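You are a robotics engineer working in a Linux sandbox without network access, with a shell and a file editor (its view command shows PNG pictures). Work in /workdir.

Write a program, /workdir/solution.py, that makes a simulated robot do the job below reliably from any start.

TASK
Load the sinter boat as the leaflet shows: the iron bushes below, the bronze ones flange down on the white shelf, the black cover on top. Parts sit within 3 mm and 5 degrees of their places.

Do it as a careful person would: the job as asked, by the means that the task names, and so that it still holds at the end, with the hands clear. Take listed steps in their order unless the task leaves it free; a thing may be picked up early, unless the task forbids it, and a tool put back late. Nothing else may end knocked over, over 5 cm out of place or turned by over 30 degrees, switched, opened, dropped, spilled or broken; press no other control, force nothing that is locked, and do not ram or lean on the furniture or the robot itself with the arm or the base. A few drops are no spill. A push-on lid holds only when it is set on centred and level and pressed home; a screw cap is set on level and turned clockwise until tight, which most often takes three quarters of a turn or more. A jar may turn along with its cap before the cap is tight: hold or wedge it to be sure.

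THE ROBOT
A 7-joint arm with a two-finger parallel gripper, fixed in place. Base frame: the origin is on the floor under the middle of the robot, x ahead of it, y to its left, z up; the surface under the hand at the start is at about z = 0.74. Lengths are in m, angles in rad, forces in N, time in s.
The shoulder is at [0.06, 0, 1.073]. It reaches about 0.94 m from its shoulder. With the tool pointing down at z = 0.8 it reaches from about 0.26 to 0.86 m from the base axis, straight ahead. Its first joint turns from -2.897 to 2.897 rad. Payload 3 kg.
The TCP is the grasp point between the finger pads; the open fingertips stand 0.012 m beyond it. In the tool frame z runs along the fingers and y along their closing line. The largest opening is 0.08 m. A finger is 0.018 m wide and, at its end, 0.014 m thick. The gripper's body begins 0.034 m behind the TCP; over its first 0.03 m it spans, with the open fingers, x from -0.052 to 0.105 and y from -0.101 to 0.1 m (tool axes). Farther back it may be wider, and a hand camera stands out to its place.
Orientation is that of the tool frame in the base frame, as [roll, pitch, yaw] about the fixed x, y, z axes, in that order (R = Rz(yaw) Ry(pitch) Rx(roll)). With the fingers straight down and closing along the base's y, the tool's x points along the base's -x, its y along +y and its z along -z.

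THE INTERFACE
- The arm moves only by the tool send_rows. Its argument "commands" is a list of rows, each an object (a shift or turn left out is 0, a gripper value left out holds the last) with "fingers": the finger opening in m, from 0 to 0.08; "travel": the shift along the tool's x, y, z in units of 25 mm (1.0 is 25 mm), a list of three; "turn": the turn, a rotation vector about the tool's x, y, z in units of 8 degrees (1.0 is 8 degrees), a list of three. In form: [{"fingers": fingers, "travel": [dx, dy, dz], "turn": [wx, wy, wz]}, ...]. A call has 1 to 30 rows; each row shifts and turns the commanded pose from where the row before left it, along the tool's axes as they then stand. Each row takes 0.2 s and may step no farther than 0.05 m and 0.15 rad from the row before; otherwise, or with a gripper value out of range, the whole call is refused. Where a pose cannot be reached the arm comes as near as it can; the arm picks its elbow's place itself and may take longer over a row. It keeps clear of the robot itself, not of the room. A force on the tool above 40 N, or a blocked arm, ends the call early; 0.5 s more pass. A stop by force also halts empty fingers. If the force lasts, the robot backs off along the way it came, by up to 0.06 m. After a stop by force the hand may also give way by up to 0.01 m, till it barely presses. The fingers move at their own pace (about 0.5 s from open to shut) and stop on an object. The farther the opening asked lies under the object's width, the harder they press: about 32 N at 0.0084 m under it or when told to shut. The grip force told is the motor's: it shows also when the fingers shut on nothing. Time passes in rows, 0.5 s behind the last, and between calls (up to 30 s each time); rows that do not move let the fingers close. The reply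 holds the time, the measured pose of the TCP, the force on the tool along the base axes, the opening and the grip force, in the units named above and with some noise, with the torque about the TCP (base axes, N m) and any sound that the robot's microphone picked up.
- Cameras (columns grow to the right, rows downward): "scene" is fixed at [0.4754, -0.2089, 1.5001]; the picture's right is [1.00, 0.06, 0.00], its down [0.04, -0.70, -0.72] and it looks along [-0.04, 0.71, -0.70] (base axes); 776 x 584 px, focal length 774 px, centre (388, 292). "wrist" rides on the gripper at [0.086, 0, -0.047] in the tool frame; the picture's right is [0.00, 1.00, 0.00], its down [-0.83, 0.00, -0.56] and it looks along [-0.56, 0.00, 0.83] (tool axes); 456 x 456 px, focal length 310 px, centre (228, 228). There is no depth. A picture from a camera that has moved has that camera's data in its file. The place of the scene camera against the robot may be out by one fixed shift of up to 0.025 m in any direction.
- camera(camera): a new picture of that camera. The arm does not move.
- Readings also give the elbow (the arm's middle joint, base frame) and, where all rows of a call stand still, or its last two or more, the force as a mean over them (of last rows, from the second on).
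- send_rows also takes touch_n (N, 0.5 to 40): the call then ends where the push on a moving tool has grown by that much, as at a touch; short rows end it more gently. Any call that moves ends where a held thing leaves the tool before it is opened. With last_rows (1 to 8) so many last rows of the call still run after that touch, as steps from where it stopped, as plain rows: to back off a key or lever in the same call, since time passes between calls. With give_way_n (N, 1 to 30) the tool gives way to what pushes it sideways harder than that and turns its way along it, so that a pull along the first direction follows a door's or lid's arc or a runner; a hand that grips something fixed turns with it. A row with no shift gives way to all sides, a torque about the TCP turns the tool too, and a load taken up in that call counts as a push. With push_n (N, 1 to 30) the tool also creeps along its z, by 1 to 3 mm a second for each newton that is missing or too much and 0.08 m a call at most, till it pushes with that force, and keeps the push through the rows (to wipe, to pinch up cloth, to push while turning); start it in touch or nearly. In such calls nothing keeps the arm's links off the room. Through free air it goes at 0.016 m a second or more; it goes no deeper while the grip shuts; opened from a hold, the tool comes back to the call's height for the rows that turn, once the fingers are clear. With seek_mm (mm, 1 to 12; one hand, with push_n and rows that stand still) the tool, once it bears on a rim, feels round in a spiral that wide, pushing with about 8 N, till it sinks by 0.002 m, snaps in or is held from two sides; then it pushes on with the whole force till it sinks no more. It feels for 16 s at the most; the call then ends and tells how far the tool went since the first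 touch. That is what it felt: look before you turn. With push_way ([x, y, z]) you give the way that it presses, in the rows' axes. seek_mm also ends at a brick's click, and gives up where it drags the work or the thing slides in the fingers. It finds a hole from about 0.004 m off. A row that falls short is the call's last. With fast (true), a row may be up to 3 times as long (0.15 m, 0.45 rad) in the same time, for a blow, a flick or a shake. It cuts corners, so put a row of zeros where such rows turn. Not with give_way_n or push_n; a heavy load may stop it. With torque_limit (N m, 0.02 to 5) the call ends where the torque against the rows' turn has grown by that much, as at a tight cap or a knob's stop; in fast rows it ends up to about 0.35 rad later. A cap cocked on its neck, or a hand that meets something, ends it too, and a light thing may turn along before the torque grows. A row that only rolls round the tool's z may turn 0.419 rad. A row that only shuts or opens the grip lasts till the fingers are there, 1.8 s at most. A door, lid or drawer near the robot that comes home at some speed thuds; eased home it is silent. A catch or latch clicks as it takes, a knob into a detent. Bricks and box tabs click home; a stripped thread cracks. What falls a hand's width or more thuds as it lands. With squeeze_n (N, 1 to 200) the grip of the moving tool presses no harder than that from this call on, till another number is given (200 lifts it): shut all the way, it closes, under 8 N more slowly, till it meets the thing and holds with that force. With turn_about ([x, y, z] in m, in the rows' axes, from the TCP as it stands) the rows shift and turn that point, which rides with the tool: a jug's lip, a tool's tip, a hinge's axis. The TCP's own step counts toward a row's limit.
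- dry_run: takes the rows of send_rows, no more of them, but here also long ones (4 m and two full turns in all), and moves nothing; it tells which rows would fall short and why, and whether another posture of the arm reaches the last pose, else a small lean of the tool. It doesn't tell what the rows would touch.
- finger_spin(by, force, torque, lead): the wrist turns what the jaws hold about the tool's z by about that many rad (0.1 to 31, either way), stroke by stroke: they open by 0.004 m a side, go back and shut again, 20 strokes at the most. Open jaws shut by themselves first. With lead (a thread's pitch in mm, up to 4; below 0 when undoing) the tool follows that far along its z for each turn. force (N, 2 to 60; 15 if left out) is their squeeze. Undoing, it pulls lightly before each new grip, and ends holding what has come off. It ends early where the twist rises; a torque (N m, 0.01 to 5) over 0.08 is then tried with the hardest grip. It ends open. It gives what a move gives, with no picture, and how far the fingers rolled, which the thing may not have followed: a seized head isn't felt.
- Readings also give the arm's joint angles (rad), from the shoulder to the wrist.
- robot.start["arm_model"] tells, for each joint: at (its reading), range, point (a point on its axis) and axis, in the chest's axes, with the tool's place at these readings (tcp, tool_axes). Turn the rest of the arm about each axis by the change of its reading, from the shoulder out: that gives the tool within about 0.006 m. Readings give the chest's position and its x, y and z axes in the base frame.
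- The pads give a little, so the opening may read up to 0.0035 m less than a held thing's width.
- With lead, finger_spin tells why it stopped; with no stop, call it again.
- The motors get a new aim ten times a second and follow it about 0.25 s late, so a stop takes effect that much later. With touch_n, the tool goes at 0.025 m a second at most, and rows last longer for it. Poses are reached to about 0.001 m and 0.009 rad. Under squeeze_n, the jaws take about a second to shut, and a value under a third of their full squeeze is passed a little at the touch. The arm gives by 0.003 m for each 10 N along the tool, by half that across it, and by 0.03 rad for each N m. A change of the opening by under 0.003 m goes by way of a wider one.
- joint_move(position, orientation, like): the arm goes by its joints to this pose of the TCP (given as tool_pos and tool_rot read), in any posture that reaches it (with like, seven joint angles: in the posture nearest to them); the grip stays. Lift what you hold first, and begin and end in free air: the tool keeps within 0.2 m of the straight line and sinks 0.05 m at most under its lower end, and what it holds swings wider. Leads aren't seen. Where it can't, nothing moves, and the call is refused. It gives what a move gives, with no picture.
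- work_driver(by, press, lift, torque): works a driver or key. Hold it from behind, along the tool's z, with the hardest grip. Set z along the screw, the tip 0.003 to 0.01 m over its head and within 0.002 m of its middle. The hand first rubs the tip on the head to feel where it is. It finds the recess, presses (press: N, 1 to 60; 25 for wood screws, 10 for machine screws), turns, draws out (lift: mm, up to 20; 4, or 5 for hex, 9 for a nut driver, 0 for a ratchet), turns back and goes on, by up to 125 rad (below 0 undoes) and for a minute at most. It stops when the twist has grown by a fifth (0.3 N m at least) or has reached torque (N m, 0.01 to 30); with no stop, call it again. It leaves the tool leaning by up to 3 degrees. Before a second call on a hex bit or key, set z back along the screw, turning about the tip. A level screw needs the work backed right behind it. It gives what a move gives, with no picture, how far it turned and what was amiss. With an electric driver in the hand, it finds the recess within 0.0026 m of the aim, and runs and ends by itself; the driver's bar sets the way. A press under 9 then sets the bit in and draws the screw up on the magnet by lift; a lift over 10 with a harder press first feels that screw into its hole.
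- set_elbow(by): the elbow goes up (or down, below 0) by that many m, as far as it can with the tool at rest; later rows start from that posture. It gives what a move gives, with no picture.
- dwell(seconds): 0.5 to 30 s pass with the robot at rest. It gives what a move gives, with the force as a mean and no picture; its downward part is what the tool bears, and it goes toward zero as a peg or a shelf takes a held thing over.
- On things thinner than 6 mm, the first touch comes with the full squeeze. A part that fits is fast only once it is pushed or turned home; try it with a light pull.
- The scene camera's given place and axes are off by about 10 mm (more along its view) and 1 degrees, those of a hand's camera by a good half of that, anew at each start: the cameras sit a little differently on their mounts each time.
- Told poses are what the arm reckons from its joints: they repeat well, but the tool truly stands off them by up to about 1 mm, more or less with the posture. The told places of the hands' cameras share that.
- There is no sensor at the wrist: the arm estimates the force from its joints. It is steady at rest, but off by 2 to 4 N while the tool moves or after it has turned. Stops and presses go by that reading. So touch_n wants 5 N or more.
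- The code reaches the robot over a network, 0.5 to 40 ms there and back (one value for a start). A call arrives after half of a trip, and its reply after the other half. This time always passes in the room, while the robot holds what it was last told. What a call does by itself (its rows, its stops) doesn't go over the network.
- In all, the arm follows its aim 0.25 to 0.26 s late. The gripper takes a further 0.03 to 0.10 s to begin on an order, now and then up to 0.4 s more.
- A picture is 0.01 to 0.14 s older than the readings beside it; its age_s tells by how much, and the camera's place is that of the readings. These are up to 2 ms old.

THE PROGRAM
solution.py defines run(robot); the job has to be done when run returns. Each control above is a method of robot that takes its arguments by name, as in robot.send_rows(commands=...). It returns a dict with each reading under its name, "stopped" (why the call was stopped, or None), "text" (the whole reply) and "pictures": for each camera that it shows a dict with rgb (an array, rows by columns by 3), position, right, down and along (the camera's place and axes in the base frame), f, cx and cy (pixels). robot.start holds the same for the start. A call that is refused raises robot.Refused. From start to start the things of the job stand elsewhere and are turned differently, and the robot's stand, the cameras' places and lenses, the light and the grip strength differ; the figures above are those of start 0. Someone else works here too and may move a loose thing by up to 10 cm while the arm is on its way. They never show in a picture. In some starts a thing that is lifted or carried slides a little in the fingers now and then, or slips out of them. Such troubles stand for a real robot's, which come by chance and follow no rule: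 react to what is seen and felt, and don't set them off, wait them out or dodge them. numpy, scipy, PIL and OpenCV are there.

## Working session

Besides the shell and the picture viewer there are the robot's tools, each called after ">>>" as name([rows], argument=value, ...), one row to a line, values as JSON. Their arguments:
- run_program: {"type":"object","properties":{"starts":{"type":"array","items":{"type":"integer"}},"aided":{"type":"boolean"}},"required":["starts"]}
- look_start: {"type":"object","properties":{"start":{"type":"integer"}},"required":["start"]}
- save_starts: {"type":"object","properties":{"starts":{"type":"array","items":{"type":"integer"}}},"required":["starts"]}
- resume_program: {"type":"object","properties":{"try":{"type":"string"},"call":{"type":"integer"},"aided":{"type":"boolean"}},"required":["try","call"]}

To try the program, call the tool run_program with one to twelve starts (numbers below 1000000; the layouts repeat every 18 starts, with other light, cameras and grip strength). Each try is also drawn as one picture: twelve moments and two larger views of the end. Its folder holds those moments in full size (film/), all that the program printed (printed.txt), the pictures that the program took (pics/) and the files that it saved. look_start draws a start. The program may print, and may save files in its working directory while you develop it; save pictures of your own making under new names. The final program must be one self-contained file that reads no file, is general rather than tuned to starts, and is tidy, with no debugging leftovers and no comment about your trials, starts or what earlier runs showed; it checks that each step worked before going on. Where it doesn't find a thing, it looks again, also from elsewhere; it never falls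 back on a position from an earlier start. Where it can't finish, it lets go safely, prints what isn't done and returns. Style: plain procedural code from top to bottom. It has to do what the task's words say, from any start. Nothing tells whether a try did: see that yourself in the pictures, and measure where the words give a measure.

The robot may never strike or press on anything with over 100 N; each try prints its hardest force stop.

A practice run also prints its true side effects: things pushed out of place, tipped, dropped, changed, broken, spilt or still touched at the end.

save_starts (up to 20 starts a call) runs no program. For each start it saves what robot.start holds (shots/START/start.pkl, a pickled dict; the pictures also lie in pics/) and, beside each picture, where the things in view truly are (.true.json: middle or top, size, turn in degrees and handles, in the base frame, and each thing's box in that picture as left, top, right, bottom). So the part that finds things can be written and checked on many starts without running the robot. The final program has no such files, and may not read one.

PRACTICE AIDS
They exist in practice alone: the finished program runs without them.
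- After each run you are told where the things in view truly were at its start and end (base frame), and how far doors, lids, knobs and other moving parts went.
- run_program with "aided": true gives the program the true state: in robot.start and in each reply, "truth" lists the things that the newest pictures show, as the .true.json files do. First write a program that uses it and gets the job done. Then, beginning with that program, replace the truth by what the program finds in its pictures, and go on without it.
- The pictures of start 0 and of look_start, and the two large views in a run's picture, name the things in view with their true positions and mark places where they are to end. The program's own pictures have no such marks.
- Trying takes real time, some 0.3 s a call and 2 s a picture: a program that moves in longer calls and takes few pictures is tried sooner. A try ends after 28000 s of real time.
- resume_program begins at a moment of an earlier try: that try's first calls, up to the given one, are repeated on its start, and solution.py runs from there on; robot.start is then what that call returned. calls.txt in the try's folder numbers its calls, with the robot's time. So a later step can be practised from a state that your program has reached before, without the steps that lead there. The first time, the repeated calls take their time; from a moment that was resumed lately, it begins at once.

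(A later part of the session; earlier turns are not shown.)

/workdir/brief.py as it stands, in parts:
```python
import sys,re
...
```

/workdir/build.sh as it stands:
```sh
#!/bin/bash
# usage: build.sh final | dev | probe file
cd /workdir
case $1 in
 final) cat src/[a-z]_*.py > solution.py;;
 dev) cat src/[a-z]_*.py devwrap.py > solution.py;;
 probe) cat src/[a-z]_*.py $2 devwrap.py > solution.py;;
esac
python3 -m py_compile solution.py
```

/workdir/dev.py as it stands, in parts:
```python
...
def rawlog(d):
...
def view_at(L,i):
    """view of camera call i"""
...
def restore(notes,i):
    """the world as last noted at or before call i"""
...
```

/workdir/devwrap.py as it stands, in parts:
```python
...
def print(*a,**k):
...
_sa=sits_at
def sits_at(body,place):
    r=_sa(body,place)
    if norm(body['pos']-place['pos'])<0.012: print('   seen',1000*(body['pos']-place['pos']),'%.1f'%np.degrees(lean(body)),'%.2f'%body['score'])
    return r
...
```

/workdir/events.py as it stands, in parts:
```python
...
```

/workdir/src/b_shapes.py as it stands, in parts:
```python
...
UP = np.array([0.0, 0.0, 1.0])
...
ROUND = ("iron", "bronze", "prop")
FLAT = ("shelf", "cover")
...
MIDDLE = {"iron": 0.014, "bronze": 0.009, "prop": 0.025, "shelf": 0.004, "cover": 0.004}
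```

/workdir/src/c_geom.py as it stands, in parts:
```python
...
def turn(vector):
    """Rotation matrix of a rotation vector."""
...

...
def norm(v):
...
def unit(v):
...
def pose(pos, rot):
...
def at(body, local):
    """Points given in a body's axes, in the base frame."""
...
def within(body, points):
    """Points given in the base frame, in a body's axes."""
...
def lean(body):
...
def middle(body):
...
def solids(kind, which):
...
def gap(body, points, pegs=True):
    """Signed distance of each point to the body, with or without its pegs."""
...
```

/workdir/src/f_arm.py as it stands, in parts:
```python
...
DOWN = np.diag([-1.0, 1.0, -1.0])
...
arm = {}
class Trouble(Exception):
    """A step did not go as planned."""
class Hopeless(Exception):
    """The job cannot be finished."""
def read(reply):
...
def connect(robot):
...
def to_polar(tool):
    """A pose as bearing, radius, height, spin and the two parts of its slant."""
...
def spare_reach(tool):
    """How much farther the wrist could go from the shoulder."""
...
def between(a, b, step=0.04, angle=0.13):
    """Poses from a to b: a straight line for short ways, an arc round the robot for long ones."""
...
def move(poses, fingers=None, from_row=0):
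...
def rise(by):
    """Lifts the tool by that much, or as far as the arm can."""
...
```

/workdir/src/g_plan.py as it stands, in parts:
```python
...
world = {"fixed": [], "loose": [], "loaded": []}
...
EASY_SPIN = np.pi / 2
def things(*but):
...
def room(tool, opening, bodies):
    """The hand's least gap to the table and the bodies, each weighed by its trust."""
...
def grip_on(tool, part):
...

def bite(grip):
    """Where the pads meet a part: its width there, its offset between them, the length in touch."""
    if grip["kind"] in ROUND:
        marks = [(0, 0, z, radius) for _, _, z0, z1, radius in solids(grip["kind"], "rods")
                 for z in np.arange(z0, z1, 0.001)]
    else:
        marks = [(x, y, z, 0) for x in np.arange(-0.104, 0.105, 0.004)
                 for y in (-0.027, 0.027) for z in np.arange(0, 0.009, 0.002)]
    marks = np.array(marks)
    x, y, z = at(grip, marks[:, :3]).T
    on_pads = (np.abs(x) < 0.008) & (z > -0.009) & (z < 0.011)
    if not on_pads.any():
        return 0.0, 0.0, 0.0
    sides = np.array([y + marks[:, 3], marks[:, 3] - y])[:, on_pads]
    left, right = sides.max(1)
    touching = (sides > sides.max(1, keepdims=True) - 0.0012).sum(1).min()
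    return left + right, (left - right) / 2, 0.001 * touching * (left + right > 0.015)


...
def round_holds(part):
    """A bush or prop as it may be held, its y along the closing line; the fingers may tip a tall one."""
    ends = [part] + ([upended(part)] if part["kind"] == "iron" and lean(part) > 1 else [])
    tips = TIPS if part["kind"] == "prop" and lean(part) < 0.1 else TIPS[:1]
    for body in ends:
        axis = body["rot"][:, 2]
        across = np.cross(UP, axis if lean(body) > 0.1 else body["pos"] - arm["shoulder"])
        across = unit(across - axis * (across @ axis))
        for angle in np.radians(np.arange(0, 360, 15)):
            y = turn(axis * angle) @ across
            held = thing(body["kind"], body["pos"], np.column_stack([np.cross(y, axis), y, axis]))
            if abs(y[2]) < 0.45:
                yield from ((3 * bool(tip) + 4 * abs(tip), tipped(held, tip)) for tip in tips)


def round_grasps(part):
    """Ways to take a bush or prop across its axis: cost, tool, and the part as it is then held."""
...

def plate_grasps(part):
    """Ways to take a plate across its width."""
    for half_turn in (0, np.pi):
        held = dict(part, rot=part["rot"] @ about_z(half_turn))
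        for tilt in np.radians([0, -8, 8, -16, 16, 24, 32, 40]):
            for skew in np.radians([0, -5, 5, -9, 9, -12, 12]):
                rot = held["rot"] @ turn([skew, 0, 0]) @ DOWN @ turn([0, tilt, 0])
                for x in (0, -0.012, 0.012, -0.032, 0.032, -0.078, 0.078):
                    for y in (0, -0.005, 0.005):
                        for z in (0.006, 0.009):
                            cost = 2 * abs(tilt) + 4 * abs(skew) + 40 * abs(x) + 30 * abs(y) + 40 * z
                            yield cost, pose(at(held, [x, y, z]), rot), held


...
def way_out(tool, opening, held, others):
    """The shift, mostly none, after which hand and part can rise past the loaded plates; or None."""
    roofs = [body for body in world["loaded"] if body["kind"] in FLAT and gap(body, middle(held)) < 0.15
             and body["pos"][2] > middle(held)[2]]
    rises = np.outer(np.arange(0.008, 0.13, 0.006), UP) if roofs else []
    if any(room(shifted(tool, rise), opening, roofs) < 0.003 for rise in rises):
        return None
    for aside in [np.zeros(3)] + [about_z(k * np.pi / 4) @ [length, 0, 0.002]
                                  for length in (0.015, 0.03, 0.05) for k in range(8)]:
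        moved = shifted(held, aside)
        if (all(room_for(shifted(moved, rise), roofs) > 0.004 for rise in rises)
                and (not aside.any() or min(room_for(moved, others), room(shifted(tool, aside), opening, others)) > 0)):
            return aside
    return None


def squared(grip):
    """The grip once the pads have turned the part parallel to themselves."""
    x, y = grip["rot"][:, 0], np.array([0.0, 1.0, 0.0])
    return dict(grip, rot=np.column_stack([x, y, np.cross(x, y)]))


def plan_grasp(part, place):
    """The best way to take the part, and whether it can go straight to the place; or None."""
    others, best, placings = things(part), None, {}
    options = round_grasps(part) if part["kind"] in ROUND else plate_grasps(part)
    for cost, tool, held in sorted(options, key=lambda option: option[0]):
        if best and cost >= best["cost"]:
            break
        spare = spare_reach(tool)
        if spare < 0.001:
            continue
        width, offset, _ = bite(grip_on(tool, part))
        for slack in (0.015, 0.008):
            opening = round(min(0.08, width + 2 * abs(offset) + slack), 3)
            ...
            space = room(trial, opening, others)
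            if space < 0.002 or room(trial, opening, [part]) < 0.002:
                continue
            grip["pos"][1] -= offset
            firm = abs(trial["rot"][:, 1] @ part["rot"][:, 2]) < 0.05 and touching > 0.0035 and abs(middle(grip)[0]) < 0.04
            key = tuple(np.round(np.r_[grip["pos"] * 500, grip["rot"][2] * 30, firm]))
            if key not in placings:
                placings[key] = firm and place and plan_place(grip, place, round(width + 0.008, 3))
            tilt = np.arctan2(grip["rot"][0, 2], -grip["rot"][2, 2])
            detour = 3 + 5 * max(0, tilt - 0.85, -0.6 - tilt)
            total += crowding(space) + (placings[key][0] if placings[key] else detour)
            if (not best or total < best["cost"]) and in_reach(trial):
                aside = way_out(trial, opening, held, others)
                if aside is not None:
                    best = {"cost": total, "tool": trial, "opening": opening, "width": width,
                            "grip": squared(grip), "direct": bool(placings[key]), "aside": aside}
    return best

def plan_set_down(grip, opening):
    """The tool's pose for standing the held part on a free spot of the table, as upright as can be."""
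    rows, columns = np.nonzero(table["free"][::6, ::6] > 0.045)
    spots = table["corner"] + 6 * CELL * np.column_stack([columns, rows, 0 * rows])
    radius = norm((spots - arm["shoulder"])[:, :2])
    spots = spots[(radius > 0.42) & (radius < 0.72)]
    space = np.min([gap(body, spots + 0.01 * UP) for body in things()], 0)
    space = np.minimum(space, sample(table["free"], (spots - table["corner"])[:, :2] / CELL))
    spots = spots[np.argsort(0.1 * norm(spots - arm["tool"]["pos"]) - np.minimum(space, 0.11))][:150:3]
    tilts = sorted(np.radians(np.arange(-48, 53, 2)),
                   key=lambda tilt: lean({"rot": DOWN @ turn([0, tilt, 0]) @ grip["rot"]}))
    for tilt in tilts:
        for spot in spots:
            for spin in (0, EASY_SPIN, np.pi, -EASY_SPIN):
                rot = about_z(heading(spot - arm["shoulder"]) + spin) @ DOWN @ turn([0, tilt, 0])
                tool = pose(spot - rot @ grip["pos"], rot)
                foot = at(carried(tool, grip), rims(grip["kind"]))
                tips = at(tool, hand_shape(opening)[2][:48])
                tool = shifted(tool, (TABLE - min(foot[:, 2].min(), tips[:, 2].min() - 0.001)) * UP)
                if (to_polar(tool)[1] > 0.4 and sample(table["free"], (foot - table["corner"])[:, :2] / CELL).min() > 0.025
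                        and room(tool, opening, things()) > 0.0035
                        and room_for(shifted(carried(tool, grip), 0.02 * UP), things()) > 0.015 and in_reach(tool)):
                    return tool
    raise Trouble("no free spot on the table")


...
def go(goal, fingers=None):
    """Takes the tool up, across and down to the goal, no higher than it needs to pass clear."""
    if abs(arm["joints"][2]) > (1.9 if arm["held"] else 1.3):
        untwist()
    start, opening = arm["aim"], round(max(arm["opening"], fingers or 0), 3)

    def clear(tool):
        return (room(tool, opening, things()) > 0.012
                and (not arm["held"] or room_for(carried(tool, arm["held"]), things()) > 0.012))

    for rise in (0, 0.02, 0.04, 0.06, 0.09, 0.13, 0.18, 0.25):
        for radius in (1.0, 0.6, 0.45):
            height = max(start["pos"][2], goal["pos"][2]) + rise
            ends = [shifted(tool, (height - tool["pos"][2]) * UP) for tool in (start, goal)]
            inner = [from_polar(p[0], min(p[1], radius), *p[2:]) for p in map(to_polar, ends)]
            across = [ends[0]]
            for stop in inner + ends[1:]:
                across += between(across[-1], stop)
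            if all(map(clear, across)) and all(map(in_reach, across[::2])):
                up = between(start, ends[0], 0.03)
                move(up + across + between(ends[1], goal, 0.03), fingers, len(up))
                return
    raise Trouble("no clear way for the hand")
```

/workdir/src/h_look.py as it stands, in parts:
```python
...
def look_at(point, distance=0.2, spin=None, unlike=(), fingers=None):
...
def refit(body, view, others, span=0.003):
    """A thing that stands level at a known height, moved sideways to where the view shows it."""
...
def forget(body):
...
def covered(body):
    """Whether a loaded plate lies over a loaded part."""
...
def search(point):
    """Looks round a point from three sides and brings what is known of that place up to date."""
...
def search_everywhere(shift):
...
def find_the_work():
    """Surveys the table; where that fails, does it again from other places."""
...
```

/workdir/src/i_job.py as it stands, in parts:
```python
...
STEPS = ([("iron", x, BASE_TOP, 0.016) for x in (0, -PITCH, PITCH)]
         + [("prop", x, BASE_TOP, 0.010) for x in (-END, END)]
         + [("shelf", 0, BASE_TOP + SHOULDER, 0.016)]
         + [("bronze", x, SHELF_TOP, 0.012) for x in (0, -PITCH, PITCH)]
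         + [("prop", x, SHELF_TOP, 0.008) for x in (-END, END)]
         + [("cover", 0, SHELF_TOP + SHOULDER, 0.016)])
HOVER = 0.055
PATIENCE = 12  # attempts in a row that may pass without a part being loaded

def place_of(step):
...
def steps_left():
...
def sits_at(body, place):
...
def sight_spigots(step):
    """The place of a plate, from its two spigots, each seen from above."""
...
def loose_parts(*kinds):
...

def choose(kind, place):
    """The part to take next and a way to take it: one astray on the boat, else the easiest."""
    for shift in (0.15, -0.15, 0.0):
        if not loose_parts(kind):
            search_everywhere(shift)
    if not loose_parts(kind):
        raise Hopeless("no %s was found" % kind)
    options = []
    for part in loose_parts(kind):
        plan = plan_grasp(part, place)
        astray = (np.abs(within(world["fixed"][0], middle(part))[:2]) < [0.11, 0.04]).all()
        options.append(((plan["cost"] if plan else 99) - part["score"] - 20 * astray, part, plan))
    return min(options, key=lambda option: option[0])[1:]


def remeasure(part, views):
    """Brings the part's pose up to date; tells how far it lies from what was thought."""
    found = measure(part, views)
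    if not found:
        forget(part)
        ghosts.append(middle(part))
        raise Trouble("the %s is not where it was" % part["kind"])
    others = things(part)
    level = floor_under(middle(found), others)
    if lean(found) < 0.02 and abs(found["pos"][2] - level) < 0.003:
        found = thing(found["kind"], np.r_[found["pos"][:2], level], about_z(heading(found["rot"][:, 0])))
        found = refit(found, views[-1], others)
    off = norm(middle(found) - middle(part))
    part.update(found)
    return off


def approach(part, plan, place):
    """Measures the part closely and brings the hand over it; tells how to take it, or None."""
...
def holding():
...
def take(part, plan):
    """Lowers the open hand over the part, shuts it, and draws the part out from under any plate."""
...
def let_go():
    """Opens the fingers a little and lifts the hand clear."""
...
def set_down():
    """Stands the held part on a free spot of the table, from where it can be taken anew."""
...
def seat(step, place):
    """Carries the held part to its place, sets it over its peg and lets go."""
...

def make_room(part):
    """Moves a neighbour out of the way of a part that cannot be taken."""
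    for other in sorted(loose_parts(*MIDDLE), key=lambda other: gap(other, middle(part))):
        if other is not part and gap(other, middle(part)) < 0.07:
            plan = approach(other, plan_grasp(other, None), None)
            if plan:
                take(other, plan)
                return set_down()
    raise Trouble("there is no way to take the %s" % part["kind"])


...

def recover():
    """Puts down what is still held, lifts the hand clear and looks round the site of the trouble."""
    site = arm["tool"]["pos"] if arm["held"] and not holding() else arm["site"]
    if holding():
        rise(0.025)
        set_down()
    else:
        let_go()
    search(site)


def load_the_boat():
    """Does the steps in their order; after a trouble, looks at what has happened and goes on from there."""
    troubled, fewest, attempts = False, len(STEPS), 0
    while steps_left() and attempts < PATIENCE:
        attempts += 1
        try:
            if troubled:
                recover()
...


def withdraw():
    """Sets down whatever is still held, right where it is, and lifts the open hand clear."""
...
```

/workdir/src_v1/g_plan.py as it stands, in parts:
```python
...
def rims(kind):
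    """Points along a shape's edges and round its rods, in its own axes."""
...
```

```bash
cd /workdir && rm -rf src_v2 && cp -r src src_v2 && python3 - <<'E'
def sub(s,a,b):
    assert s.count(a)==1,(s.count(a),a); return s.replace(a,b)
s=open('src/g_plan.py').read()
s=sub(s,'''    if grip["kind"] in ROUND:
        marks = [(0, 0, z, radius) for _, _, z0, z1, radius in solids(grip["kind"], "rods")
                 for z in np.arange(z0, z1, 0.001)]
    else:
        marks = [(x, y, z, 0) for x in np.arange(-0.104, 0.105, 0.004)
                 for y in (-0.027, 0.027) for z in np.arange(0, 0.009, 0.002)]
''','''    if grip["kind"] in FLAT:
        marks = [(x, y, z, 0) for x in np.arange(-0.104, 0.105, 0.004)
                 for y in (-0.027, 0.027) for z in np.arange(0, 0.009, 0.002)]
    elif endwise(grip):
        marks = [(k * x, k * y, z, 0) for x, y, z in rims(grip["kind"]) for k in (0.6, 0.8, 1)]
    else:
        marks = [(0, 0, z, radius) for _, _, z0, z1, radius in solids(grip["kind"], "rods")
                 for z in np.arange(z0, z1, 0.001)]
''')
s=sub(s,'''def bite(grip):''','''def endwise(grip):
    return abs(grip["rot"][1, 2]) > 0.8


def bite(grip):''')
s=sub(s,'''axis if lean(body) > 0.1 else''','''axis if norm(axis[:2]) > 0.1 else''')
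s=sub(s,'''def plate_grasps(part):''','''def end_grasps(part):
    """Ways to take a lying bush or prop by its ends."""
    axis = part["rot"][:, 2]
    centre = at(part, [0, 0, solids(part["kind"], "rods")[-1][3] / 2])
    for y in (axis, -axis) if abs(axis[2]) < 0.45 else ():
        x = unit(np.cross(y, UP))
        for tilt in np.radians(np.arange(-48, 49, 8)):
            rot = np.column_stack([x, y, np.cross(x, y)]) @ DOWN @ turn([0, tilt, 0])
            for short in (0, 0.005, 0.009, 0.012):
                yield 6 + 2 * abs(tilt) + 60 * short, pose(centre - short * rot[:, 2], rot), part


def plate_grasps(part):''')
s=sub(s,'''    roofs = [body for body in world["loaded"] if body["kind"] in FLAT and gap(body, middle(held)) < 0.15
             and body["pos"][2] > middle(held)[2]]''','''    roofs = [body for body in others if "step" in body and body["kind"] in FLAT
             and gap(body, middle(held)) < 0.15 and body["pos"][2] > middle(held)[2]]''')
s=sub(s,'''    return dict(grip, rot=np.column_stack([x, y, np.cross(x, y)]))''','''    return grip if endwise(grip) else dict(grip, rot=np.column_stack([x, y, np.cross(x, y)]))''')
s=sub(s,'''def plan_grasp(part, place):
    """The best way to take the part, and whether it can go straight to the place; or None."""
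    others, best, placings = things(part), None, {}
    options = round_grasps(part) if part["kind"] in ROUND else plate_grasps(part)
''','''def plan_grasp(part, place=None, without=()):
    """The best way to take the part, and whether it can go straight to the place; or None."""
    others, best, placings = things(part, *without), None, {}
    options = [*round_grasps(part), *end_grasps(part)] if part["kind"] in ROUND else plate_grasps(part)
''')
s=sub(s,'''            tilt = np.arctan2(grip["rot"][0, 2], -grip["rot"][2, 2])
''','''            tilt = 0 if endwise(grip) else np.arctan2(grip["rot"][0, 2], -grip["rot"][2, 2])
''')
s=sub(s,'''key=lambda tilt: lean({"rot": DOWN @ turn([0, tilt, 0]) @ grip["rot"]}))''','''key=lambda tilt: lean({"rot": DOWN @ turn([0, tilt, 0]) @ grip["rot"]}) + 0.1 * abs(tilt))''')
s=sub(s,'''    start, opening = arm["aim"], round(max(arm["opening"], fingers or 0), 3)
''','''    start, opening = arm["aim"], round(max(arm["opening"], fingers or 0), 3)
    step = 0.025 if arm["held"] else 0.04
''')
s=sub(s,'''across += between(across[-1], stop)''','''across += between(across[-1], stop, step)''')
s=sub(s,'''                up = between(start, ends[0], 0.03)
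                move(up + across + between(ends[1], goal, 0.03), fingers, len(up))''','''                up = between(start, ends[0], 0.025)
                move(up + across + between(ends[1], goal, 0.025), fingers, len(up))''')
open('src/g_plan.py','w').write(s)

s=open('src/i_job.py').read()
s=sub(s,'PATIENCE = 12  # attempts in a row that may pass without a part being loaded','PATIENCE = 20  # attempts in a row that may pass without the load growing')
a=s.index('def choose('); b=s.index('def remeasure')
s=s[:a]+'''def choose(kind, place):
    """The part of that kind that is easiest to take, and a way to take it."""
    for shift in (0.15, -0.15, 0.0):
        if not loose_parts(kind):
            search_everywhere(shift)
    if not loose_parts(kind):
        raise Hopeless("no %s was found" % kind)
    options = [(part, plan_grasp(part, place)) for part in loose_parts(kind)]
    return min(options, key=lambda option: (option[1]["cost"] if option[1] else 99) - option[0]["score"])


def strays():
    """The loose parts that lie on the boat or are hemmed in, the highest first."""
    boat = world["fixed"][0]
    found = [part for part in loose_parts(*MIDDLE) if part.get("hemmed")
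             or (np.abs(within(boat, at(part, rims(part["kind"])))[:, :2]) < [0.105, 0.04]).all(1).any()]
    return sorted(found, key=lambda part: -middle(part)[2])


def count_the_seated():
    """Counts as loaded the loose parts that sit at a place still to be filled."""
    for step in steps_left():
        place = place_of(step)
        for part in [part for part in loose_parts(step[0]) if sits_at(part, place)][:1]:
            forget(part)
            world["loaded"].append(dict(part, pos=np.r_[part["pos"][:2], place["pos"][2]], step=step))


'''+s[b:]
a=s.index('def make_room('); b=s.index('def load_the_boat')
s=s[:a]+'''def put_aside(part):
    """Moves a part to a free spot of the table; tells whether there was a way to take it."""
    plan = approach(part, plan_grasp(part), None)
    if plan:
        take(part, plan)
        set_down()
    return bool(plan)


def make_room(part):
    """Clears the way to a part that cannot be taken: moves a neighbour, or else the top of the stack."""
    neighbours = [other for other in loose_parts(*MIDDLE) if other is not part and gap(other, middle(part)) < 0.07]
    neighbours.sort(key=lambda other: gap(other, middle(part)))
    stack = sorted(world["loaded"], key=lambda body: STEPS.index(body["step"]))
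    part["hemmed"] = bool(plan_grasp(part, None, neighbours + stack))
    if not part["hemmed"] or not any(map(put_aside, neighbours + stack[-1:])):
        raise Trouble("there is no way to take the %s" % part["kind"])


def bushes_sit(place):
    """Whether the bushes that the plate at this place will cover are seen on their pegs."""
    view = look_at(place["pos"] - 0.02 * UP, 0.22, EASY_SPIN, fingers=0.08)
    seen = [(refit(part, view, things(part)), place_of(part["step"]))
            for part in world["loaded"] if part["kind"] in ("iron", "bronze") and not covered(part)]
    return all(part["score"] > 0.4 and sits_at(part, peg) for part, peg in seen)


def load(step):
    """One attempt at a step; whatever lies astray is cleared away first."""
    place, astray = place_of(step), strays()
    arm["site"] = place["pos"]
    if step[0] in FLAT and not astray:
        if not bushes_sit(place):
            search(place["pos"])
            count_the_seated()
            if steps_left()[0] != step or strays():
                return
        place = sight_spigots(step)
    if astray:
        part = astray[0]
        place = place if len(astray) == 1 and part["kind"] == step[0] and step[0] in ROUND else None
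        plan = plan_grasp(part, place)
    else:
        part, plan = choose(step[0], place)
    plan = approach(part, plan, place)
    if not plan:
        return make_room(part)
    take(part, plan)
    if plan["direct"]:
        seat(step, place)
    else:
        set_down()


def recover():
    """Puts down what is still held, lifts the hand clear and finds out where the parts now are."""
    site = arm["tool"]["pos"] if arm["held"] and not holding() else arm["site"]
    if holding():
        rise(0.025)
        set_down()
    else:
        let_go()
    search(site)
    if any(map(missing, MIDDLE)):
        search(world["fixed"][0]["pos"])
    if any(map(missing, MIDDLE)):
        search_everywhere(0.0)
    count_the_seated()


'''+s[b:]
s=sub(s,'''                recover()
                troubled = False
            load(steps_left()[0])
''','''                recover()
                troubled = False
            else:
                load(steps_left()[0])
''')
s=sub(s,'PATIENCE = 20 ','PATIENCE = 24 ')
open('src/i_job.py','w').write(s)
E
cat > t27.py <<'E'
exec(open('dev.py').read())
L,N=rawlog('runs/020_start146')
v=view_at(L,36); restore(N,125)
part=[b for b in world['loose'] if b['kind']=='iron'][0]
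t=time.time(); p=plan_grasp(part,place_of(STEPS[2])); print(time.time()-t); print(p)
if p:
    print(to_polar(p['tool']),spare_reach(p['tool']),{b['kind']:round(float(room(p['tool'],p['opening'],[b])),4) for b in things() if b['kind'] in('leaflet','cover','prop')})
    print(plan_set_down(p['grip'],0.038))
arm.clear()
L,N=rawlog('runs/020_start154')
v=view_at(L,36); restore(N,454)
part=[b for b in world['loose'] if b['kind']=='prop'][0]; print([b['kind'] for b in strays()])
for k in range(0,7):
    t=time.time(); p=plan_grasp(part,None,world['loaded'][::-1][:k]); print(k,time.time()-t,p and (p['cost'],endwise(p['grip']),p['aside']))
E
python3 t27.py
```

```text
0.25242185592651367
{'cost': np.float64(12.508011452459446), 'tool': {'pos': array([0.7069, 0.547 , 0.7589]), 'rot': array([[ 0.6229,  0.3734,  0.6875],
       [ 0.2445, -0.9276,  0.2823],
       [ 0.7431, -0.0077, -0.6691]])}, 'opening': np.float64(0.035), 'width': np.float64(0.026400000000000007), 'grip': {'kind': 'iron', 'pos': array([-0.   ,  0.014,  0.012]), 'rot': array([[ 0.7432,  0.669 , -0.    ],
       [-0.    , -0.    , -1.    ],
       [-0.669 ,  0.7432,  0.    ]])}, 'direct': False, 'aside': array([0., 0., 0.])}
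[ 0.7019  0.847   0.7589  2.8189 -0.2574 -0.7973] 0.0398629399842666 {'leaflet': 0.0023, 'cover': 0.0141, 'prop': 0.0141}
{'pos': array([0.2778, 0.394 , 0.764 ]), 'rot': array([[-0.4562, -0.8899,  0.    ],
       [-0.8899,  0.4562,  0.    ],
       [ 0.    ,  0.    , -1.    ]])}
['prop']
0 1.5616528987884521 None
1 1.7182440757751465 None
2 1.9167466163635254 None
3 2.164064407348633 None
4 2.149787664413452 None
5 2.104605197906494 None
6 2.1831893920898438 (np.float64(9.642771293297184), np.True_, array([0., 0., 0.]))
```

```bash
cd /workdir && cat > p_go.py <<'E'

def probe(robot):
    load_the_boat(); withdraw(); print('Done' if not steps_left() else 'Not done %d'%len(steps_left()))
E
python3 mkresume.py runs/020_start146 111 p_go.py; sed -n '1,3p;112,113p' runs/020_start146/calls.txt | cut -c1-150
```

```text
1 6.2 s send_rows
2 6.2 s camera
3 8.8 s send_rows
112 276.9 s send_rows
113 278.0 s send_rows
```

>>> resume_program(try="runs/020_start146", call=111, aided=true)

```text
start 146: the program ran to its end; ended at 707 s after 202 calls; force stops 0; side effects: none; picture: runs/021_start146/film.png
truly, at the start (base frame, m): long iron bush middle [0.237, 0.747, 0.76], turned -70.0 degrees; flanged bronze bush middle [0.461, 0.54, 0.751], turned -5.0 degrees; long iron bush middle [0.527, 0.611, 0.754], turned -114.0 degrees; flanged bronze bush middle [0.282, 0.711, 0.757], turned -2.0 degrees; long iron bush middle [0.371, 0.328, 0.754], turned 34.0 degrees; flanged bronze bush middle [0.645, 0.562, 0.751], turned -76.0 degrees; ceramic prop middle [0.601, 0.271, 0.77], turned 67.0 degrees; ceramic prop middle [0.815, 0.127, 0.77], turned -111.0 degrees; ceramic prop middle [0.643, 0.297, 0.77], turned 56.0 degrees; ceramic prop middle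 [0.451, 0.335, 0.77], turned 114.0 degrees; ceramic shelf middle [0.73, 0.062, 0.75], turned 126.0 degrees; graphite cover middle [0.838, 0.338, 0.758], turned -50.0 degrees; sinter boat base middle [0.555, 0.435, 0.76], turned -45.0 degrees; bush carrier tray middle [0.343, 0.689, 0.743], turned 29.0 degrees
truly, at the end (base frame, m): long iron bush middle [0.523, 0.467, 0.774], turned -102.0 degrees; flanged bronze bush middle [0.588, 0.401, 0.823], turned -28.0 degrees; long iron bush middle [0.587, 0.401, 0.774], turned 149.0 degrees; flanged bronze bush middle [0.522, 0.466, 0.823], turned -30.0 degrees; long iron bush middle [0.555, 0.434, 0.774], turned 32.0 degrees; flanged bronze bush middle [0.555, 0.434, 0.823], turned -72.0 degrees; ceramic prop middle [0.492, 0.497, 0.79], turned 130.0 degrees; ceramic prop middle [0.617, 0.373, 0.842], turned -76.0 degrees; ceramic prop middle [0.617, 0.373, 0.79], turned 75.0 degrees; ceramic prop middle [0.492, 0.497, 0.842], turned 119.0 degrees; ceramic shelf middle [0.555, 0.434, 0.814], turned 135.0 degrees; graphite cover middle [0.554, 0.435, 0.86], turned -45.0 degrees; sinter boat base middle [0.555, 0.434, 0.76], turned -45.0 degrees; bush carrier tray middle [0.343, 0.689, 0.743], turned 29.0 degrees
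Done
clock 706 real 327 cpu 46 calls 203
```

```bash
cd /workdir && python3 brief.py runs/021_start146 | cut -c1-200 | head -6; python3 mkresume.py runs/020_start154 454 p_go.py
```

```text
runs/021_start146
#11 t306 iron (0.720 0.538 0.751) lean 88 s0.63 c12.3 sp2.8 t-66 35/27.7 DETOUR
#25 t342 iron (0.296 0.399 0.751) lean 89 s0.60 c2.0 sp1.6 t-40 39/22.7 grip [0.8 -0.01 0.9] 0 seat [0.06 0.2 -0.4] calls 3 seen [0.33 -1.20 -0] 0 0.73
#40 t375 prop (0.600 0.270 0.740) lean 0 s0.79 c0.0 sp0.8 t0 37/21.0 seat [0.6 0.7 -0.2] calls 3 seen [-0.17 0.08 -0] 0 0.78
#55 t404 prop (0.642 0.297 0.740) lean 0 s0.80 c0.0 sp1.6 t0 37/21.0 seat [0.6 0.3 -0.1] calls 3 seen [-0.46 -0.07 -0] 0 0.81 seen [-1.18 0.08 -0] 0 0.53 seen [0.31 -0.68 -0.] 0 0.63 seen [-0.61 -0.97
#76 t444 shelf (0.729 0.061 0.740) lean 0 s0.80 c1.4 sp2.1 t-7 79/53.5 grip [0.7 -0.1 0.6] 0.1 seat [0.3 0.5 -0.2] calls 3 seen [-1.05 0.66 -0.54] 0.30 0.78
```

>>> resume_program(try="runs/020_start154", call=454, aided=true)

```text
start 154: the program ran to its end; ended at 1986 s after 262 calls; force stops 0; side effects: none; picture: runs/022_start154/film.png
truly, at the start (base frame, m): long iron bush middle [0.75, -0.107, 0.754], turned 69.0 degrees; flanged bronze bush middle [0.441, 0.136, 0.751], turned 26.0 degrees; long iron bush middle [0.781, 0.316, 0.754], turned 51.0 degrees; flanged bronze bush middle [0.719, -0.019, 0.751], turned 6.0 degrees; long iron bush middle [0.756, 0.094, 0.754], turned -169.0 degrees; flanged bronze bush middle [0.449, 0.199, 0.751], turned 74.0 degrees; ceramic prop middle [0.698, -0.101, 0.77], turned -60.0 degrees; ceramic prop middle [0.382, -0.021, 0.77], turned -127.0 degrees; ceramic prop middle [0.429, -0.234, 0.77], turned 48.0 degrees; ceramic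 prop middle [0.476, -0.287, 0.77], turned 33.0 degrees; ceramic shelf middle [0.553, -0.326, 0.75], turned -93.0 degrees; graphite cover middle [0.712, -0.305, 0.758], turned -81.0 degrees; sinter boat base middle [0.6, -0.035, 0.76], turned -90.0 degrees; plate rest middle [0.667, -0.312, 0.747], turned -81.0 degrees; leaflet middle [0.901, -0.097, 0.873], turned -88.0 degrees
truly, at the end (base frame, m): long iron bush middle [0.601, -0.035, 0.774], turned 122.0 degrees; flanged bronze bush middle [0.601, 0.01, 0.823], turned -78.0 degrees; long iron bush middle [0.601, -0.081, 0.774], turned 28.0 degrees; flanged bronze bush middle [0.601, -0.036, 0.823], turned -133.0 degrees; long iron bush middle [0.601, 0.011, 0.774], turned -87.0 degrees; flanged bronze bush middle [0.6, -0.082, 0.823], turned -104.0 degrees; ceramic prop middle [0.601, 0.053, 0.79], turned -41.0 degrees; ceramic prop middle [0.601, 0.052, 0.842], turned -92.0 degrees; ceramic prop middle [0.601, -0.123, 0.79], turned -14.0 degrees; ceramic prop middle [0.601, -0.124, 0.842], turned 63.0 degrees; ceramic shelf middle [0.601, -0.036, 0.814], turned 90.0 degrees; graphite cover middle [0.602, -0.036, 0.86], turned -90.0 degrees; sinter boat base middle [0.601, -0.035, 0.76], turned -90.0 degrees; plate rest middle [0.668, -0.31, 0.747], turned -82.0 degrees; leaflet middle [0.901, -0.097, 0.873], turned -88.0 degrees
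TROUBLE 44 a move stopped: stopped in row 13: the held thing left the tool; the commanded pose is now the measured one
Done
clock 1986 real 930 cpu 399 calls 263
```

```bash
cd /workdir && python3 - <<'E'
s=open('devwrap.py').read()
s=s.replace('''def sits_at(body,place):
    r=_sa(body,place)
    if norm''','''_bs=bushes_sit; _quiet=[0]
def bushes_sit(place):
    _quiet[0]=1
    try: r=_bs(place)
    finally: _quiet[0]=0
    if not r: print('   DOUBT #%d'%(len(REC.log)-1))
    return r
def sits_at(body,place):
    r=_sa(body,place)
    if (not _quiet[0] or not r or body['score']<0.5) and norm''')
open('devwrap.py','w').write(s)
E
python3 brief.py runs/022_start154 | cut -c1-170
cat > p_flip.py <<'E'

# practice only: puts parts into awkward poses, then lets the program load the boat
def _spoil(kind,ends):
    part=min(loose_parts(kind),key=lambda b:lean(b)+abs(norm(b['pos'][:2])-0.55)+10*(b.get('spoilt',0)))
    for want in ends:
        # take it with a tilt one way, set it down tilted the other way
        global round_grasps, plan_set_down
        rg,ps,ln=round_grasps,plan_set_down,lean
        def g(p):
            for c,t,h in rg(p):
                gr=grip_on(t,h); a=max(ln({'rot':DOWN@turn([0,x,0])@gr['rot']}) for x in (-0.83,0.83))
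                if abs(gr['rot'][1,2])<0.05 and abs(t['rot'][2,1])<0.1: yield 10*max(0,want-a)+0.1*c,t,h
        def sd(grip,opening):
            global lean
            lean=lambda b:abs(ln(b)-want)
            try: return ps(grip,opening)
            finally: lean=ln
        round_grasps,plan_set_down=g,sd
        try: put_aside(part)
        finally: round_grasps,plan_set_down=rg,ps
        search(arm['site']); part=min(loose_parts(kind),key=lambda b:norm(b['pos']-arm['site'])); part['spoilt']=1
        print('   spoilt',kind,np.degrees(lean(part)))
def run(robot):
    connect(robot); find_the_work()
    for kind,ends in (('bronze',(1.6,3.1)),('prop',(1.57,)),('bronze',(1.6,))):
        try: _spoil(kind,ends)
        except Trouble as t: print('Trouble:',t); recover()
    load_the_boat(); withdraw(); print('Done' if not steps_left() else 'Not done %d'%len(steps_left()))
E
./build.sh probe p_flip.py
```

```text
runs/022_start154
#11 t1115 prop (0.600 0.051 0.812) lean 0 s0.77 c3.0 sp1.6 t0 37/21.1 DETOUR
#27 t1207 bronze (0.601 -0.083 0.812) lean 0 s0.71 c3.1 sp1.6 t0 35/19.0 DETOUR
#43 t1291 bronze (0.601 0.009 0.812) lean 0 s0.80 c3.1 sp1.6 t0 35/18.7 DETOUR #44 send_rows 30 {} 1294.7 [0.6, 0.2, 0.9] [-0.8, 1.3, -0.1] 0 stopped in row 13: the held 
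TROUBLE 44 a move stopped: stopped in row 13: the held thing left the tool; the commanded pose is now the measured one
#63 t1374 bronze (0.601 -0.037 0.812) lean 0 s0.75 c3.1 sp1.6 t0 35/19.0 DETOUR
#80 t1506 shelf (0.601 -0.037 0.803) lean 0 s0.78 c3.2 sp1.6 t0 69/53.8 DETOUR
#97 t1627 prop (0.601 -0.124 0.759) lean 0 s0.69 c3.0 sp1.3 t0 37/21.3 DETOUR
#111 t1679 prop (0.608 -0.111 0.770) lean 89 s0.76 c10.2 sp2.7 t-89 74/59.3 DETOUR
#124 t1714 prop (0.431 0.369 0.740) lean 0 s0.80 c0.0 sp1.6 t0 37/21.1 seat [-0.2 -0.4 0.2] calls 3 seen [0.12 -0.29 -0] 0 0.75 seen [0.79 0.39 -0.] 0 0.63 seen [0.56 -0.
#146 t1756 shelf (0.323 0.369 0.740) lean 0 s0.77 c0.5 sp3.1 t0 69/53.8 seat [0.2 -0.08 -0.08] calls 3 seen [0.58 -0.74 0.] 0.10 0.74
#164 t1792 bronze (0.375 -0.352 0.740) lean 0 s0.75 c0.1 sp1.6 t0 35/18.7 seat [0.3 0.2 -0.3] calls 3 seen [0.59 0 -0] 0 0.73
#179 t1822 bronze (0.537 0.477 0.740) lean 0 s0.73 c0.1 sp1.6 t0 35/19.0 seat [0.5 0.1 -0.01] calls 3 seen [0.68 0.49 -0] 0 0.81
#195 t1852 bronze (0.637 0.127 0.745) lean 0 s0.83 c0.1 sp1.6 t0 35/19.0 seat [-0.2 0.6 -0.5] calls 3 seen [0.14 0.20 -0] 0 0.71
#210 t1882 prop (0.431 -0.479 0.740) lean 0 s0.80 c0.0 sp1.6 t0 37/21.1 seat [0.4 0.4 -0] calls 3 seen [0.81 -0.56 -0] 0 0.78
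#229 t1924 prop (0.466 -0.118 0.750) lean 89 s0.75 c2.1 sp-1.5 t-40 37/20.8 seat [0.4 0.3 0.6] calls 3 seen [0.34 -0.93 -0] 0 0.70 seen [1.27 -0.90 -0] 0 0.84 seen [1.42 
#251 t1965 cover (0.712 -0.305 0.753) lean 0 s0.84 c0.4 sp2.1 t0 69/53.6 seat [1.1 0.08 -0.5] calls 3 seen [1.07 -0.83 -0.62] 0.40 0.64
Done
clock 1986 real 930 cpu 399 calls 263
```

>>> run_program(starts=[186,194,193], aided=true)

```text
start 186: the program crashed; ended at 910 s after 391 calls; force stops 0; side effects: sb flanged0 on the floor; picture: runs/023_start186/film.png
truly, at the start (base frame, m): long iron bush middle [0.734, 0.072, 0.754], turned -61.0 degrees; flanged bronze bush middle [0.731, -0.01, 0.751], turned 107.0 degrees; long iron bush middle [0.5, 0.034, 0.754], turned -80.0 degrees; flanged bronze bush middle [0.771, -0.081, 0.751], turned -143.0 degrees; long iron bush middle [0.532, 0.382, 0.76], turned -92.0 degrees; flanged bronze bush middle [0.603, 0.232, 0.757], turned 73.0 degrees; ceramic prop middle [0.496, 0.084, 0.77], turned -116.0 degrees; ceramic prop middle [0.677, 0.064, 0.77], turned 146.0 degrees; ceramic prop middle [0.471, -0.075, 0.77], turned -60.0 degrees; ceramic prop middle [0.792, -0.197, 0.77], turned -106.0 degrees; ceramic shelf middle [0.631, -0.307, 0.764], turned -117.0 degrees; graphite cover middle [0.711, -0.347, 0.758], turned -117.0 degrees
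truly, at the end (base frame, m): ceramic prop middle [0.422, -0.24, 0.751], turned 149.0 degrees; ceramic prop middle [0.792, -0.197, 0.77], turned -106.0 degrees; graphite cover middle [0.711, -0.347, 0.758], turned -117.0 degrees; bush carrier tray middle [0.571, 0.286, 0.743], turned 17.0 degrees; sieve lid middle [0.645, 0.695, 0.756], turned -90.0 degrees; catch pan middle [0.555, 0.695, 0.753], turned -90.0 degrees; bronze powder tin middle [0.96, 0.41, 0.785], turned -81.0 degrees; iron powder tin middle [0.95, 0.515, 0.785], turned -96.0 degrees
clock 910 real 813 cpu 209 calls 392
Traceback (most recent call last):
  File "solution.py", line 1898, in run
    with contextlib.redirect_stdout(buf): _run2(robot)
                                          ~~~~~^^^^^^^
  File "solution.py", line 1884, in run
    try: _run(REC)
         ~~~~^^^^^
  File "solution.py", line 1815, in run
    load_the_boat(); withdraw(); print('Done' if not steps_left() else 'Not done %d'%len(steps_left()))
    ~~~~~~~~~~~~~^^
  File "solution.py", line 1757, in load_the_boat
    load(steps_left()[0])
    ~~~~^^^^^^^^^^^^^^^^^
  File "solution.py", line 1720, in load
    part, plan = choose(step[0], place)
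                 ~~~~~~^^^^^^^^^^^^^^^^
  File "solution.py", line 1508, in choose
    raise Hopeless("no %s was found" % kind)
<run_path>.Hopeless: no bronze was found

start 194: the program ran to its end; ended at 1137 s after 459 calls; force stops 0; side effects: none; picture: runs/023_start194/film.png
truly, at the start (base frame, m): long iron bush middle [0.461, 0.433, 0.754], turned 171.0 degrees; flanged bronze bush middle [0.463, 0.127, 0.751], turned -1.0 degrees; long iron bush middle [0.804, 0.396, 0.76], turned 113.0 degrees; flanged bronze bush middle [0.781, -0.015, 0.751], turned -24.0 degrees; long iron bush middle [0.716, 0.36, 0.76], turned -74.0 degrees; flanged bronze bush middle [0.833, 0.249, 0.751], turned 151.0 degrees; ceramic prop middle [0.495, -0.331, 0.77], turned 71.0 degrees; ceramic prop middle [0.532, 0.095, 0.77], turned 151.0 degrees; ceramic prop middle [0.806, -0.119, 0.77], turned 125.0 degrees; ceramic prop middle [0.537, -0.062, 0.77], turned 102.0 degrees; ceramic shelf middle [0.614, -0.268, 0.764], turned -70.0 degrees; graphite cover middle [0.698, -0.237, 0.758], turned -70.0 degrees; plate rest middle [0.656, -0.252, 0.747], turned -70.0 degrees
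truly, at the end (base frame, m): long iron bush middle [0.651, 0.066, 0.774], turned 124.0 degrees; flanged bronze bush middle [0.65, 0.02, 0.823], turned 44.0 degrees; long iron bush middle [0.65, 0.02, 0.774], turned 11.0 degrees; flanged bronze bush middle [0.65, 0.066, 0.823], turned -61.0 degrees; long iron bush middle [0.65, 0.111, 0.774], turned -103.0 degrees; flanged bronze bush middle [0.65, 0.112, 0.823], turned -122.0 degrees; ceramic prop middle [0.65, 0.154, 0.79], turned 107.0 degrees; ceramic prop middle [0.65, -0.023, 0.842], turned 18.0 degrees; ceramic prop middle [0.65, -0.022, 0.79], turned 179.0 degrees; ceramic prop middle [0.65, 0.154, 0.842], turned -49.0 degrees; ceramic shelf middle [0.65, 0.066, 0.814], turned -90.0 degrees; graphite cover middle [0.65, 0.065, 0.86], turned -90.0 degrees; plate rest middle [0.656, -0.252, 0.747], turned -70.0 degrees
TROUBLE 279 the hand touched something on its way down
TROUBLE 296 the fingers did not shut on the bronze
TROUBLE 354 the bronze does not go over its peg
Done
clock 1137 real 1013 cpu 242 calls 460

start 193: the program crashed; ended at 828 s after 359 calls; force stops 0; side effects: none; picture: runs/023_start193/film.png
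truly, at the start (base frame, m): long iron bush middle [0.82, -0.042, 0.754], turned -137.0 degrees; flanged bronze bush middle [0.675, 0.335, 0.757], turned 86.0 degrees; long iron bush middle [0.473, 0.117, 0.754], turned -158.0 degrees; flanged bronze bush middle [0.85, 0.406, 0.751], turned 46.0 degrees; long iron bush middle [0.8, 0.077, 0.754], turned -131.0 degrees; flanged bronze bush middle [0.503, 0.176, 0.751], turned -106.0 degrees; ceramic prop middle [0.528, 0.017, 0.77], turned 112.0 degrees; ceramic prop middle [0.55, -0.197, 0.77], turned -5.0 degrees; ceramic prop middle [0.605, -0.212, 0.77], turned -62.0 degrees; ceramic prop middle [0.478, 0.011, 0.77], turned 142.0 degrees; ceramic shelf middle [0.561, -0.38, 0.75], turned 123.0 degrees; graphite cover middle [0.797, -0.216, 0.758], turned -90.0 degrees
truly, at the end (base frame, m): flanged bronze bush middle [0.485, 0.405, 0.753], turned -65.0 degrees; flanged bronze bush middle [0.651, 0.015, 0.823], turned -71.0 degrees; flanged bronze bush middle [0.651, 0.061, 0.823], turned 44.0 degrees; ceramic prop middle [0.49, -0.134, 0.751], turned -107.0 degrees; ceramic prop middle [0.651, -0.073, 0.79], turned 47.0 degrees; ceramic prop middle [0.605, -0.212, 0.77], turned -62.0 degrees; ceramic prop middle [0.651, 0.103, 0.79], turned 141.0 degrees; ceramic shelf middle [0.651, 0.015, 0.814], turned 90.0 degrees; graphite cover middle [0.797, -0.216, 0.758], turned -90.0 degrees; bush carrier tray middle [0.699, 0.312, 0.743], turned -3.0 degrees; catch pan middle [0.605, 0.745, 0.753], turned -90.0 degrees; sinter boat base middle [0.65, 0.015, 0.76], turned -90.0 degrees; sieve lid middle [0.695, 0.745, 0.756], turned -90.0 degrees
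clock 828 real 746 cpu 189 calls 360
Traceback (most recent call last):
  File "solution.py", line 1898, in run
    with contextlib.redirect_stdout(buf): _run2(robot)
                                          ~~~~~^^^^^^^
  File "solution.py", line 1884, in run
    try: _run(REC)
         ~~~~^^^^^
  File "solution.py", line 1815, in run
    load_the_boat(); withdraw(); print('Done' if not steps_left() else 'Not done %d'%len(steps_left()))
    ~~~~~~~~~~~~~^^
  File "solution.py", line 1757, in load_the_boat
    load(steps_left()[0])
    ~~~~^^^^^^^^^^^^^^^^^
  File "solution.py", line 1720, in load
    part, plan = choose(step[0], place)
                 ~~~~~~^^^^^^^^^^^^^^^^
  File "solution.py", line 1508, in choose
    raise Hopeless("no %s was found" % kind)
<run_path>.Hopeless: no bronze was found
```

```bash
cd /workdir && for s in 186 193 194; do grep -v -E "^   (seat|seen|grip)" runs/023_start$s/out.txt | grep -v -E "^#.* (iron|shelf|cover) " | cut -c1-130 | head -34; python3 events.py runs/023_start$s | grep -E "bush|prop"; done
```

```text
   closer #42 iron [0.735, 0.072, 0.754] 0.60>0.62
#42 t108 found le0.83 sh0.69 co0.84 tr0.82 re0.66 pr0.78 pr0.78 pr0.78 pr0.67 br0.78 br0.72 br0.66 ir0.69 ir0.62 ir0.62 mount [ -4
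#49 t147 bronze (0.603 0.232 0.749) lean 0 s0.85 | cost 3.2 spin 1.6 tilt 48 open 35/18.7 DETOUR
   untwisted #58 [ 0.84  -0.175  0.045  2.14   0.007  1.178 -1.59 ]
   missing ['bronze']
   spoilt bronze 0.00689242343460824
#70 t214 bronze (0.732 -0.010 0.740) lean 0 s0.77 | cost 17.8 spin -1.8 tilt 48 open 35/19.0 DETOUR
   missing ['bronze']
   spoilt bronze 0.003477990804380533
#88 t304 prop (0.496 0.084 0.740) lean 0 s0.73 | cost 3.2 spin 1.6 tilt 48 open 37/21.1 DETOUR
   missing ['bronze']
   spoilt prop 90.7671748150517
#105 t359 bronze (0.772 -0.081 0.740) lean 0 s0.76 | cost 3.3 spin 2.6 tilt 48 open 35/18.7 DETOUR
   missing ['bronze']
   spoilt bronze 107.4978624218258
   untwisted #153 [ 0.129 -0.176  0.014  2.143  0.003  1.175 -2.025]
#173 t501 prop (0.677 0.064 0.740) lean 0 s0.78 | cost 0.0 spin 0.8 tilt 0 open 37/21.1
#188 t527 prop (0.472 -0.075 0.740) lean 0 s0.74 | cost 0.0 spin 1.6 tilt 0 open 37/21.1
#229 t610 bronze (0.438 -0.384 0.755) lean 109 s0.66 | cost 3.9 spin -1.9 tilt -64 open 35/19.0
#274 t697 bronze (0.550 0.302 0.767) lean 178 s0.88 | cost 19.6 spin 1.5 tilt -136 open 47/30.7 DETOUR
   untwisted #283 [ 0.995 -0.178  0.024  2.142  0.003  1.175 -1.459]
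#290 t746 bronze (0.324 0.358 0.755) lean 110 s0.69 | cost 8.7 spin 1.5 tilt -64 open 35/19.0 DETOUR
#303 t777 bronze (0.323 0.380 0.740) lean 0 s0.69 | cost 0.1 spin 1.6 tilt 0 open 35/19.2
clock 910 real 813 cpu 209 calls 392
  #55 t162 new flanged bronze bush [0.55  0.302 0.757] 180
  #77 t235 new flanged bronze bush [-1.262 -2.264  0.055] 43
  #79 t238 new flanged bronze bush [-1.295 -2.21   0.013] 110
  #94 t322 new ceramic prop [ 0.422 -0.24   0.751] 90
  #112 t377 new flanged bronze bush [ 0.428 -0.388  0.753] 110
  #280 t714 new flanged bronze bush [0.316 0.364 0.753] 110
  #296 t761 new flanged bronze bush [0.324 0.38  0.751] 0
   closer #43 bronze [0.85, 0.407, 0.749] 0.54>0.79
#43 t99 found le0.86 sh0.75 co0.90 tr0.89 re0.83 pr0.83 pr0.80 pr0.79 pr0.74 br0.79 br0.78 br0.79 ir0.79 ir0.76 ir0.71 mount [ 1.7
#50 t148 bronze (0.504 0.176 0.740) lean 0 s0.88 | cost 3.2 spin 1.6 tilt 48 open 35/18.9 DETOUR
   closer #64 bronze [0.456, 0.28, 0.751] 0.24>0.58
   missing []
   spoilt bronze 110.30350941444944
#73 t204 bronze (0.447 0.287 0.755) lean 110 s0.66 | cost 9.3 spin 0.3 tilt -127 open 36/21.8 DETOUR
   missing []
   spoilt bronze 109.05965614239621
#90 t281 prop (0.529 0.018 0.740) lean 0 s0.79 | cost 3.2 spin 0.8 tilt 48 open 37/21.0 DETOUR
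   missing []
   spoilt prop 91.0970500584466
#108 t344 bronze (0.676 0.335 0.748) lean 0 s0.89 | cost 3.2 spin 1.6 tilt 48 open 35/19.0 DETOUR
   untwisted #119 [ 0.74  -0.175  0.017  2.14  -0.002  1.18   0.009]
   closer #125 bronze [0.484, 0.405, 0.751] 0.28>0.00
   missing ['bronze']
   spoilt bronze 108.33538846924606
#177 t485 prop (0.479 0.010 0.740) lean 0 s0.77 | cost 0.0 spin 1.6 tilt 0 open 37/21.1
#192 t513 prop (0.550 -0.198 0.740) lean 0 s0.80 | cost 0.0 spin 1.0 tilt 0 open 37/21.2
#230 t586 bronze (0.850 0.406 0.740) lean 0 s0.85 | cost 2.8 spin 3.1 tilt 40 open 35/18.8
#249 t636 bronze (0.448 0.287 0.756) lean 110 s0.64 | cost 8.8 spin -1.5 tilt -64 open 35/18.7 DETOUR
#261 t666 bronze (0.443 0.294 0.740) lean 0 s0.85 | cost 0.1 spin 1.6 tilt 0 open 35/18.9
   closer #300 bronze [0.483, 0.404, 0.753] 0.29>0.00
   untwisted #317 [-0.471 -0.178 -0.009  2.143 -0.005  1.175  0.009]
   closer #359 bronze [0.484, 0.405, 0.751] 0.26>0.00
clock 828 real 746 cpu 189 calls 360
  #56 t163 new flanged bronze bush [0.454 0.281 0.753] 109
  #97 t300 new ceramic prop [ 0.49  -0.134  0.751] 90
  #114 t360 new flanged bronze bush [0.485 0.405 0.753] 110
  #256 t654 new flanged bronze bush [0.443 0.293 0.751] 0
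   closer #42 bronze [0.832, 0.251, 0.75] 0.56>0.75
#42 t99 found le0.86 sh0.67 co0.84 tr0.83 re0.74 pr0.77 pr0.77 pr0.66 pr0.66 br0.69 br0.65 br0.75 ir0.67 ir0.62 ir0.61 mount [ 3.9
#49 t143 bronze (0.463 0.128 0.740) lean 0 s0.81 | cost 3.2 spin 1.6 tilt 48 open 35/19.0 DETOUR
   untwisted #58 [ 0.55  -0.175  0.04   2.14   0.009  1.178 -1.587]
   missing []
   spoilt bronze 0.0023303358724152644
#69 t204 bronze (0.563 0.153 0.740) lean 0 s0.81 | cost 17.6 spin 2.4 tilt 48 open 35/19.0 DETOUR
   untwisted #78 [ 0.494 -0.176  0.021  2.142  0.003  1.176 -1.581]
   closer #86 prop [0.507, 0.081, 0.748] 0.56>0.73
   missing ['bronze']
   spoilt bronze 0.005509304293734009
#93 t302 prop (0.537 -0.060 0.740) lean 0 s0.79 | cost 3.2 spin 1.6 tilt 48 open 37/21.2 DETOUR
   closer #107 bronze [0.595, -0.075, 0.754] 0.47>0.60
   missing []
   spoilt prop 90.1071282695
#114 t365 bronze (0.781 -0.013 0.740) lean 0 s0.81 | cost 3.3 spin 2.1 tilt 48 open 35/19.1 DETOUR
   untwisted #123 [ 0.471 -0.175  0.037  2.138  0.009  1.182 -1.59 ]
   missing []
   spoilt bronze 0.0010477740324837063
#179 t510 prop (0.495 -0.330 0.740) lean 0 s0.80 | cost 0.0 spin 1.6 tilt 0 open 37/21.4
#195 t544 prop (0.806 -0.118 0.740) lean 0 s0.76 | cost 0.0 spin 0.8 tilt 0 open 37/21.4
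#233 t615 bronze (0.490 0.270 0.740) lean 0 s0.81 | cost 0.1 spin 1.6 tilt 0 open 35/19.4
#248 t647 bronze (0.833 0.251 0.740) lean 0 s0.73 | cost 0.8 spin -0.3 tilt -8 open 35/19.4
#265 t689 bronze (0.598 -0.085 0.756) lean 110 s0.53 | cost 16.1 spin -1.1 tilt 128 open 35/19.1 DETOUR
TROUBLE 279 the hand touched something on its way down
   missing []
TROUBLE 296 the fingers did not shut on the bronze
   missing []
   untwisted #309 [ 0.574 -0.178  0.014  2.147  0.003  1.169 -2.03 ]
#316 t846 bronze (0.486 0.247 0.761) lean 177 s0.83 | cost 17.3 spin 1.6 tilt -128 open 41/31.0 DETOUR
#329 t879 bronze (0.495 0.261 0.754) lean 110 s0.68 | cost 3.5 spin 1.6 tilt -64 open 35/19.0
TROUBLE 354 the bronze does not go over its peg
   missing []
#374 t963 bronze (0.489 0.259 0.740) lean 0 s0.80 | cost 0.1 spin 1.6 tilt 0 open 35/19.0
  #55 t159 new flanged bronze bush [0.563 0.152 0.751] 0
  #75 t221 new flanged bronze bush [ 0.57  -0.073  0.753] 110
  #75 t221 new ceramic prop [0.503 0.08  0.751] 90
  #99 t318 new flanged bronze bush [ 0.596 -0.077  0.753] 110
  #99 t318 new ceramic prop [ 0.43  -0.205  0.751] 90
  #120 t382 new flanged bronze bush [0.491 0.268 0.751] 0
  #273 t714 new flanged bronze bush [0.485 0.244 0.753] 109
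  #361 t930 new flanged bronze bush [0.49  0.258 0.751] 0
```

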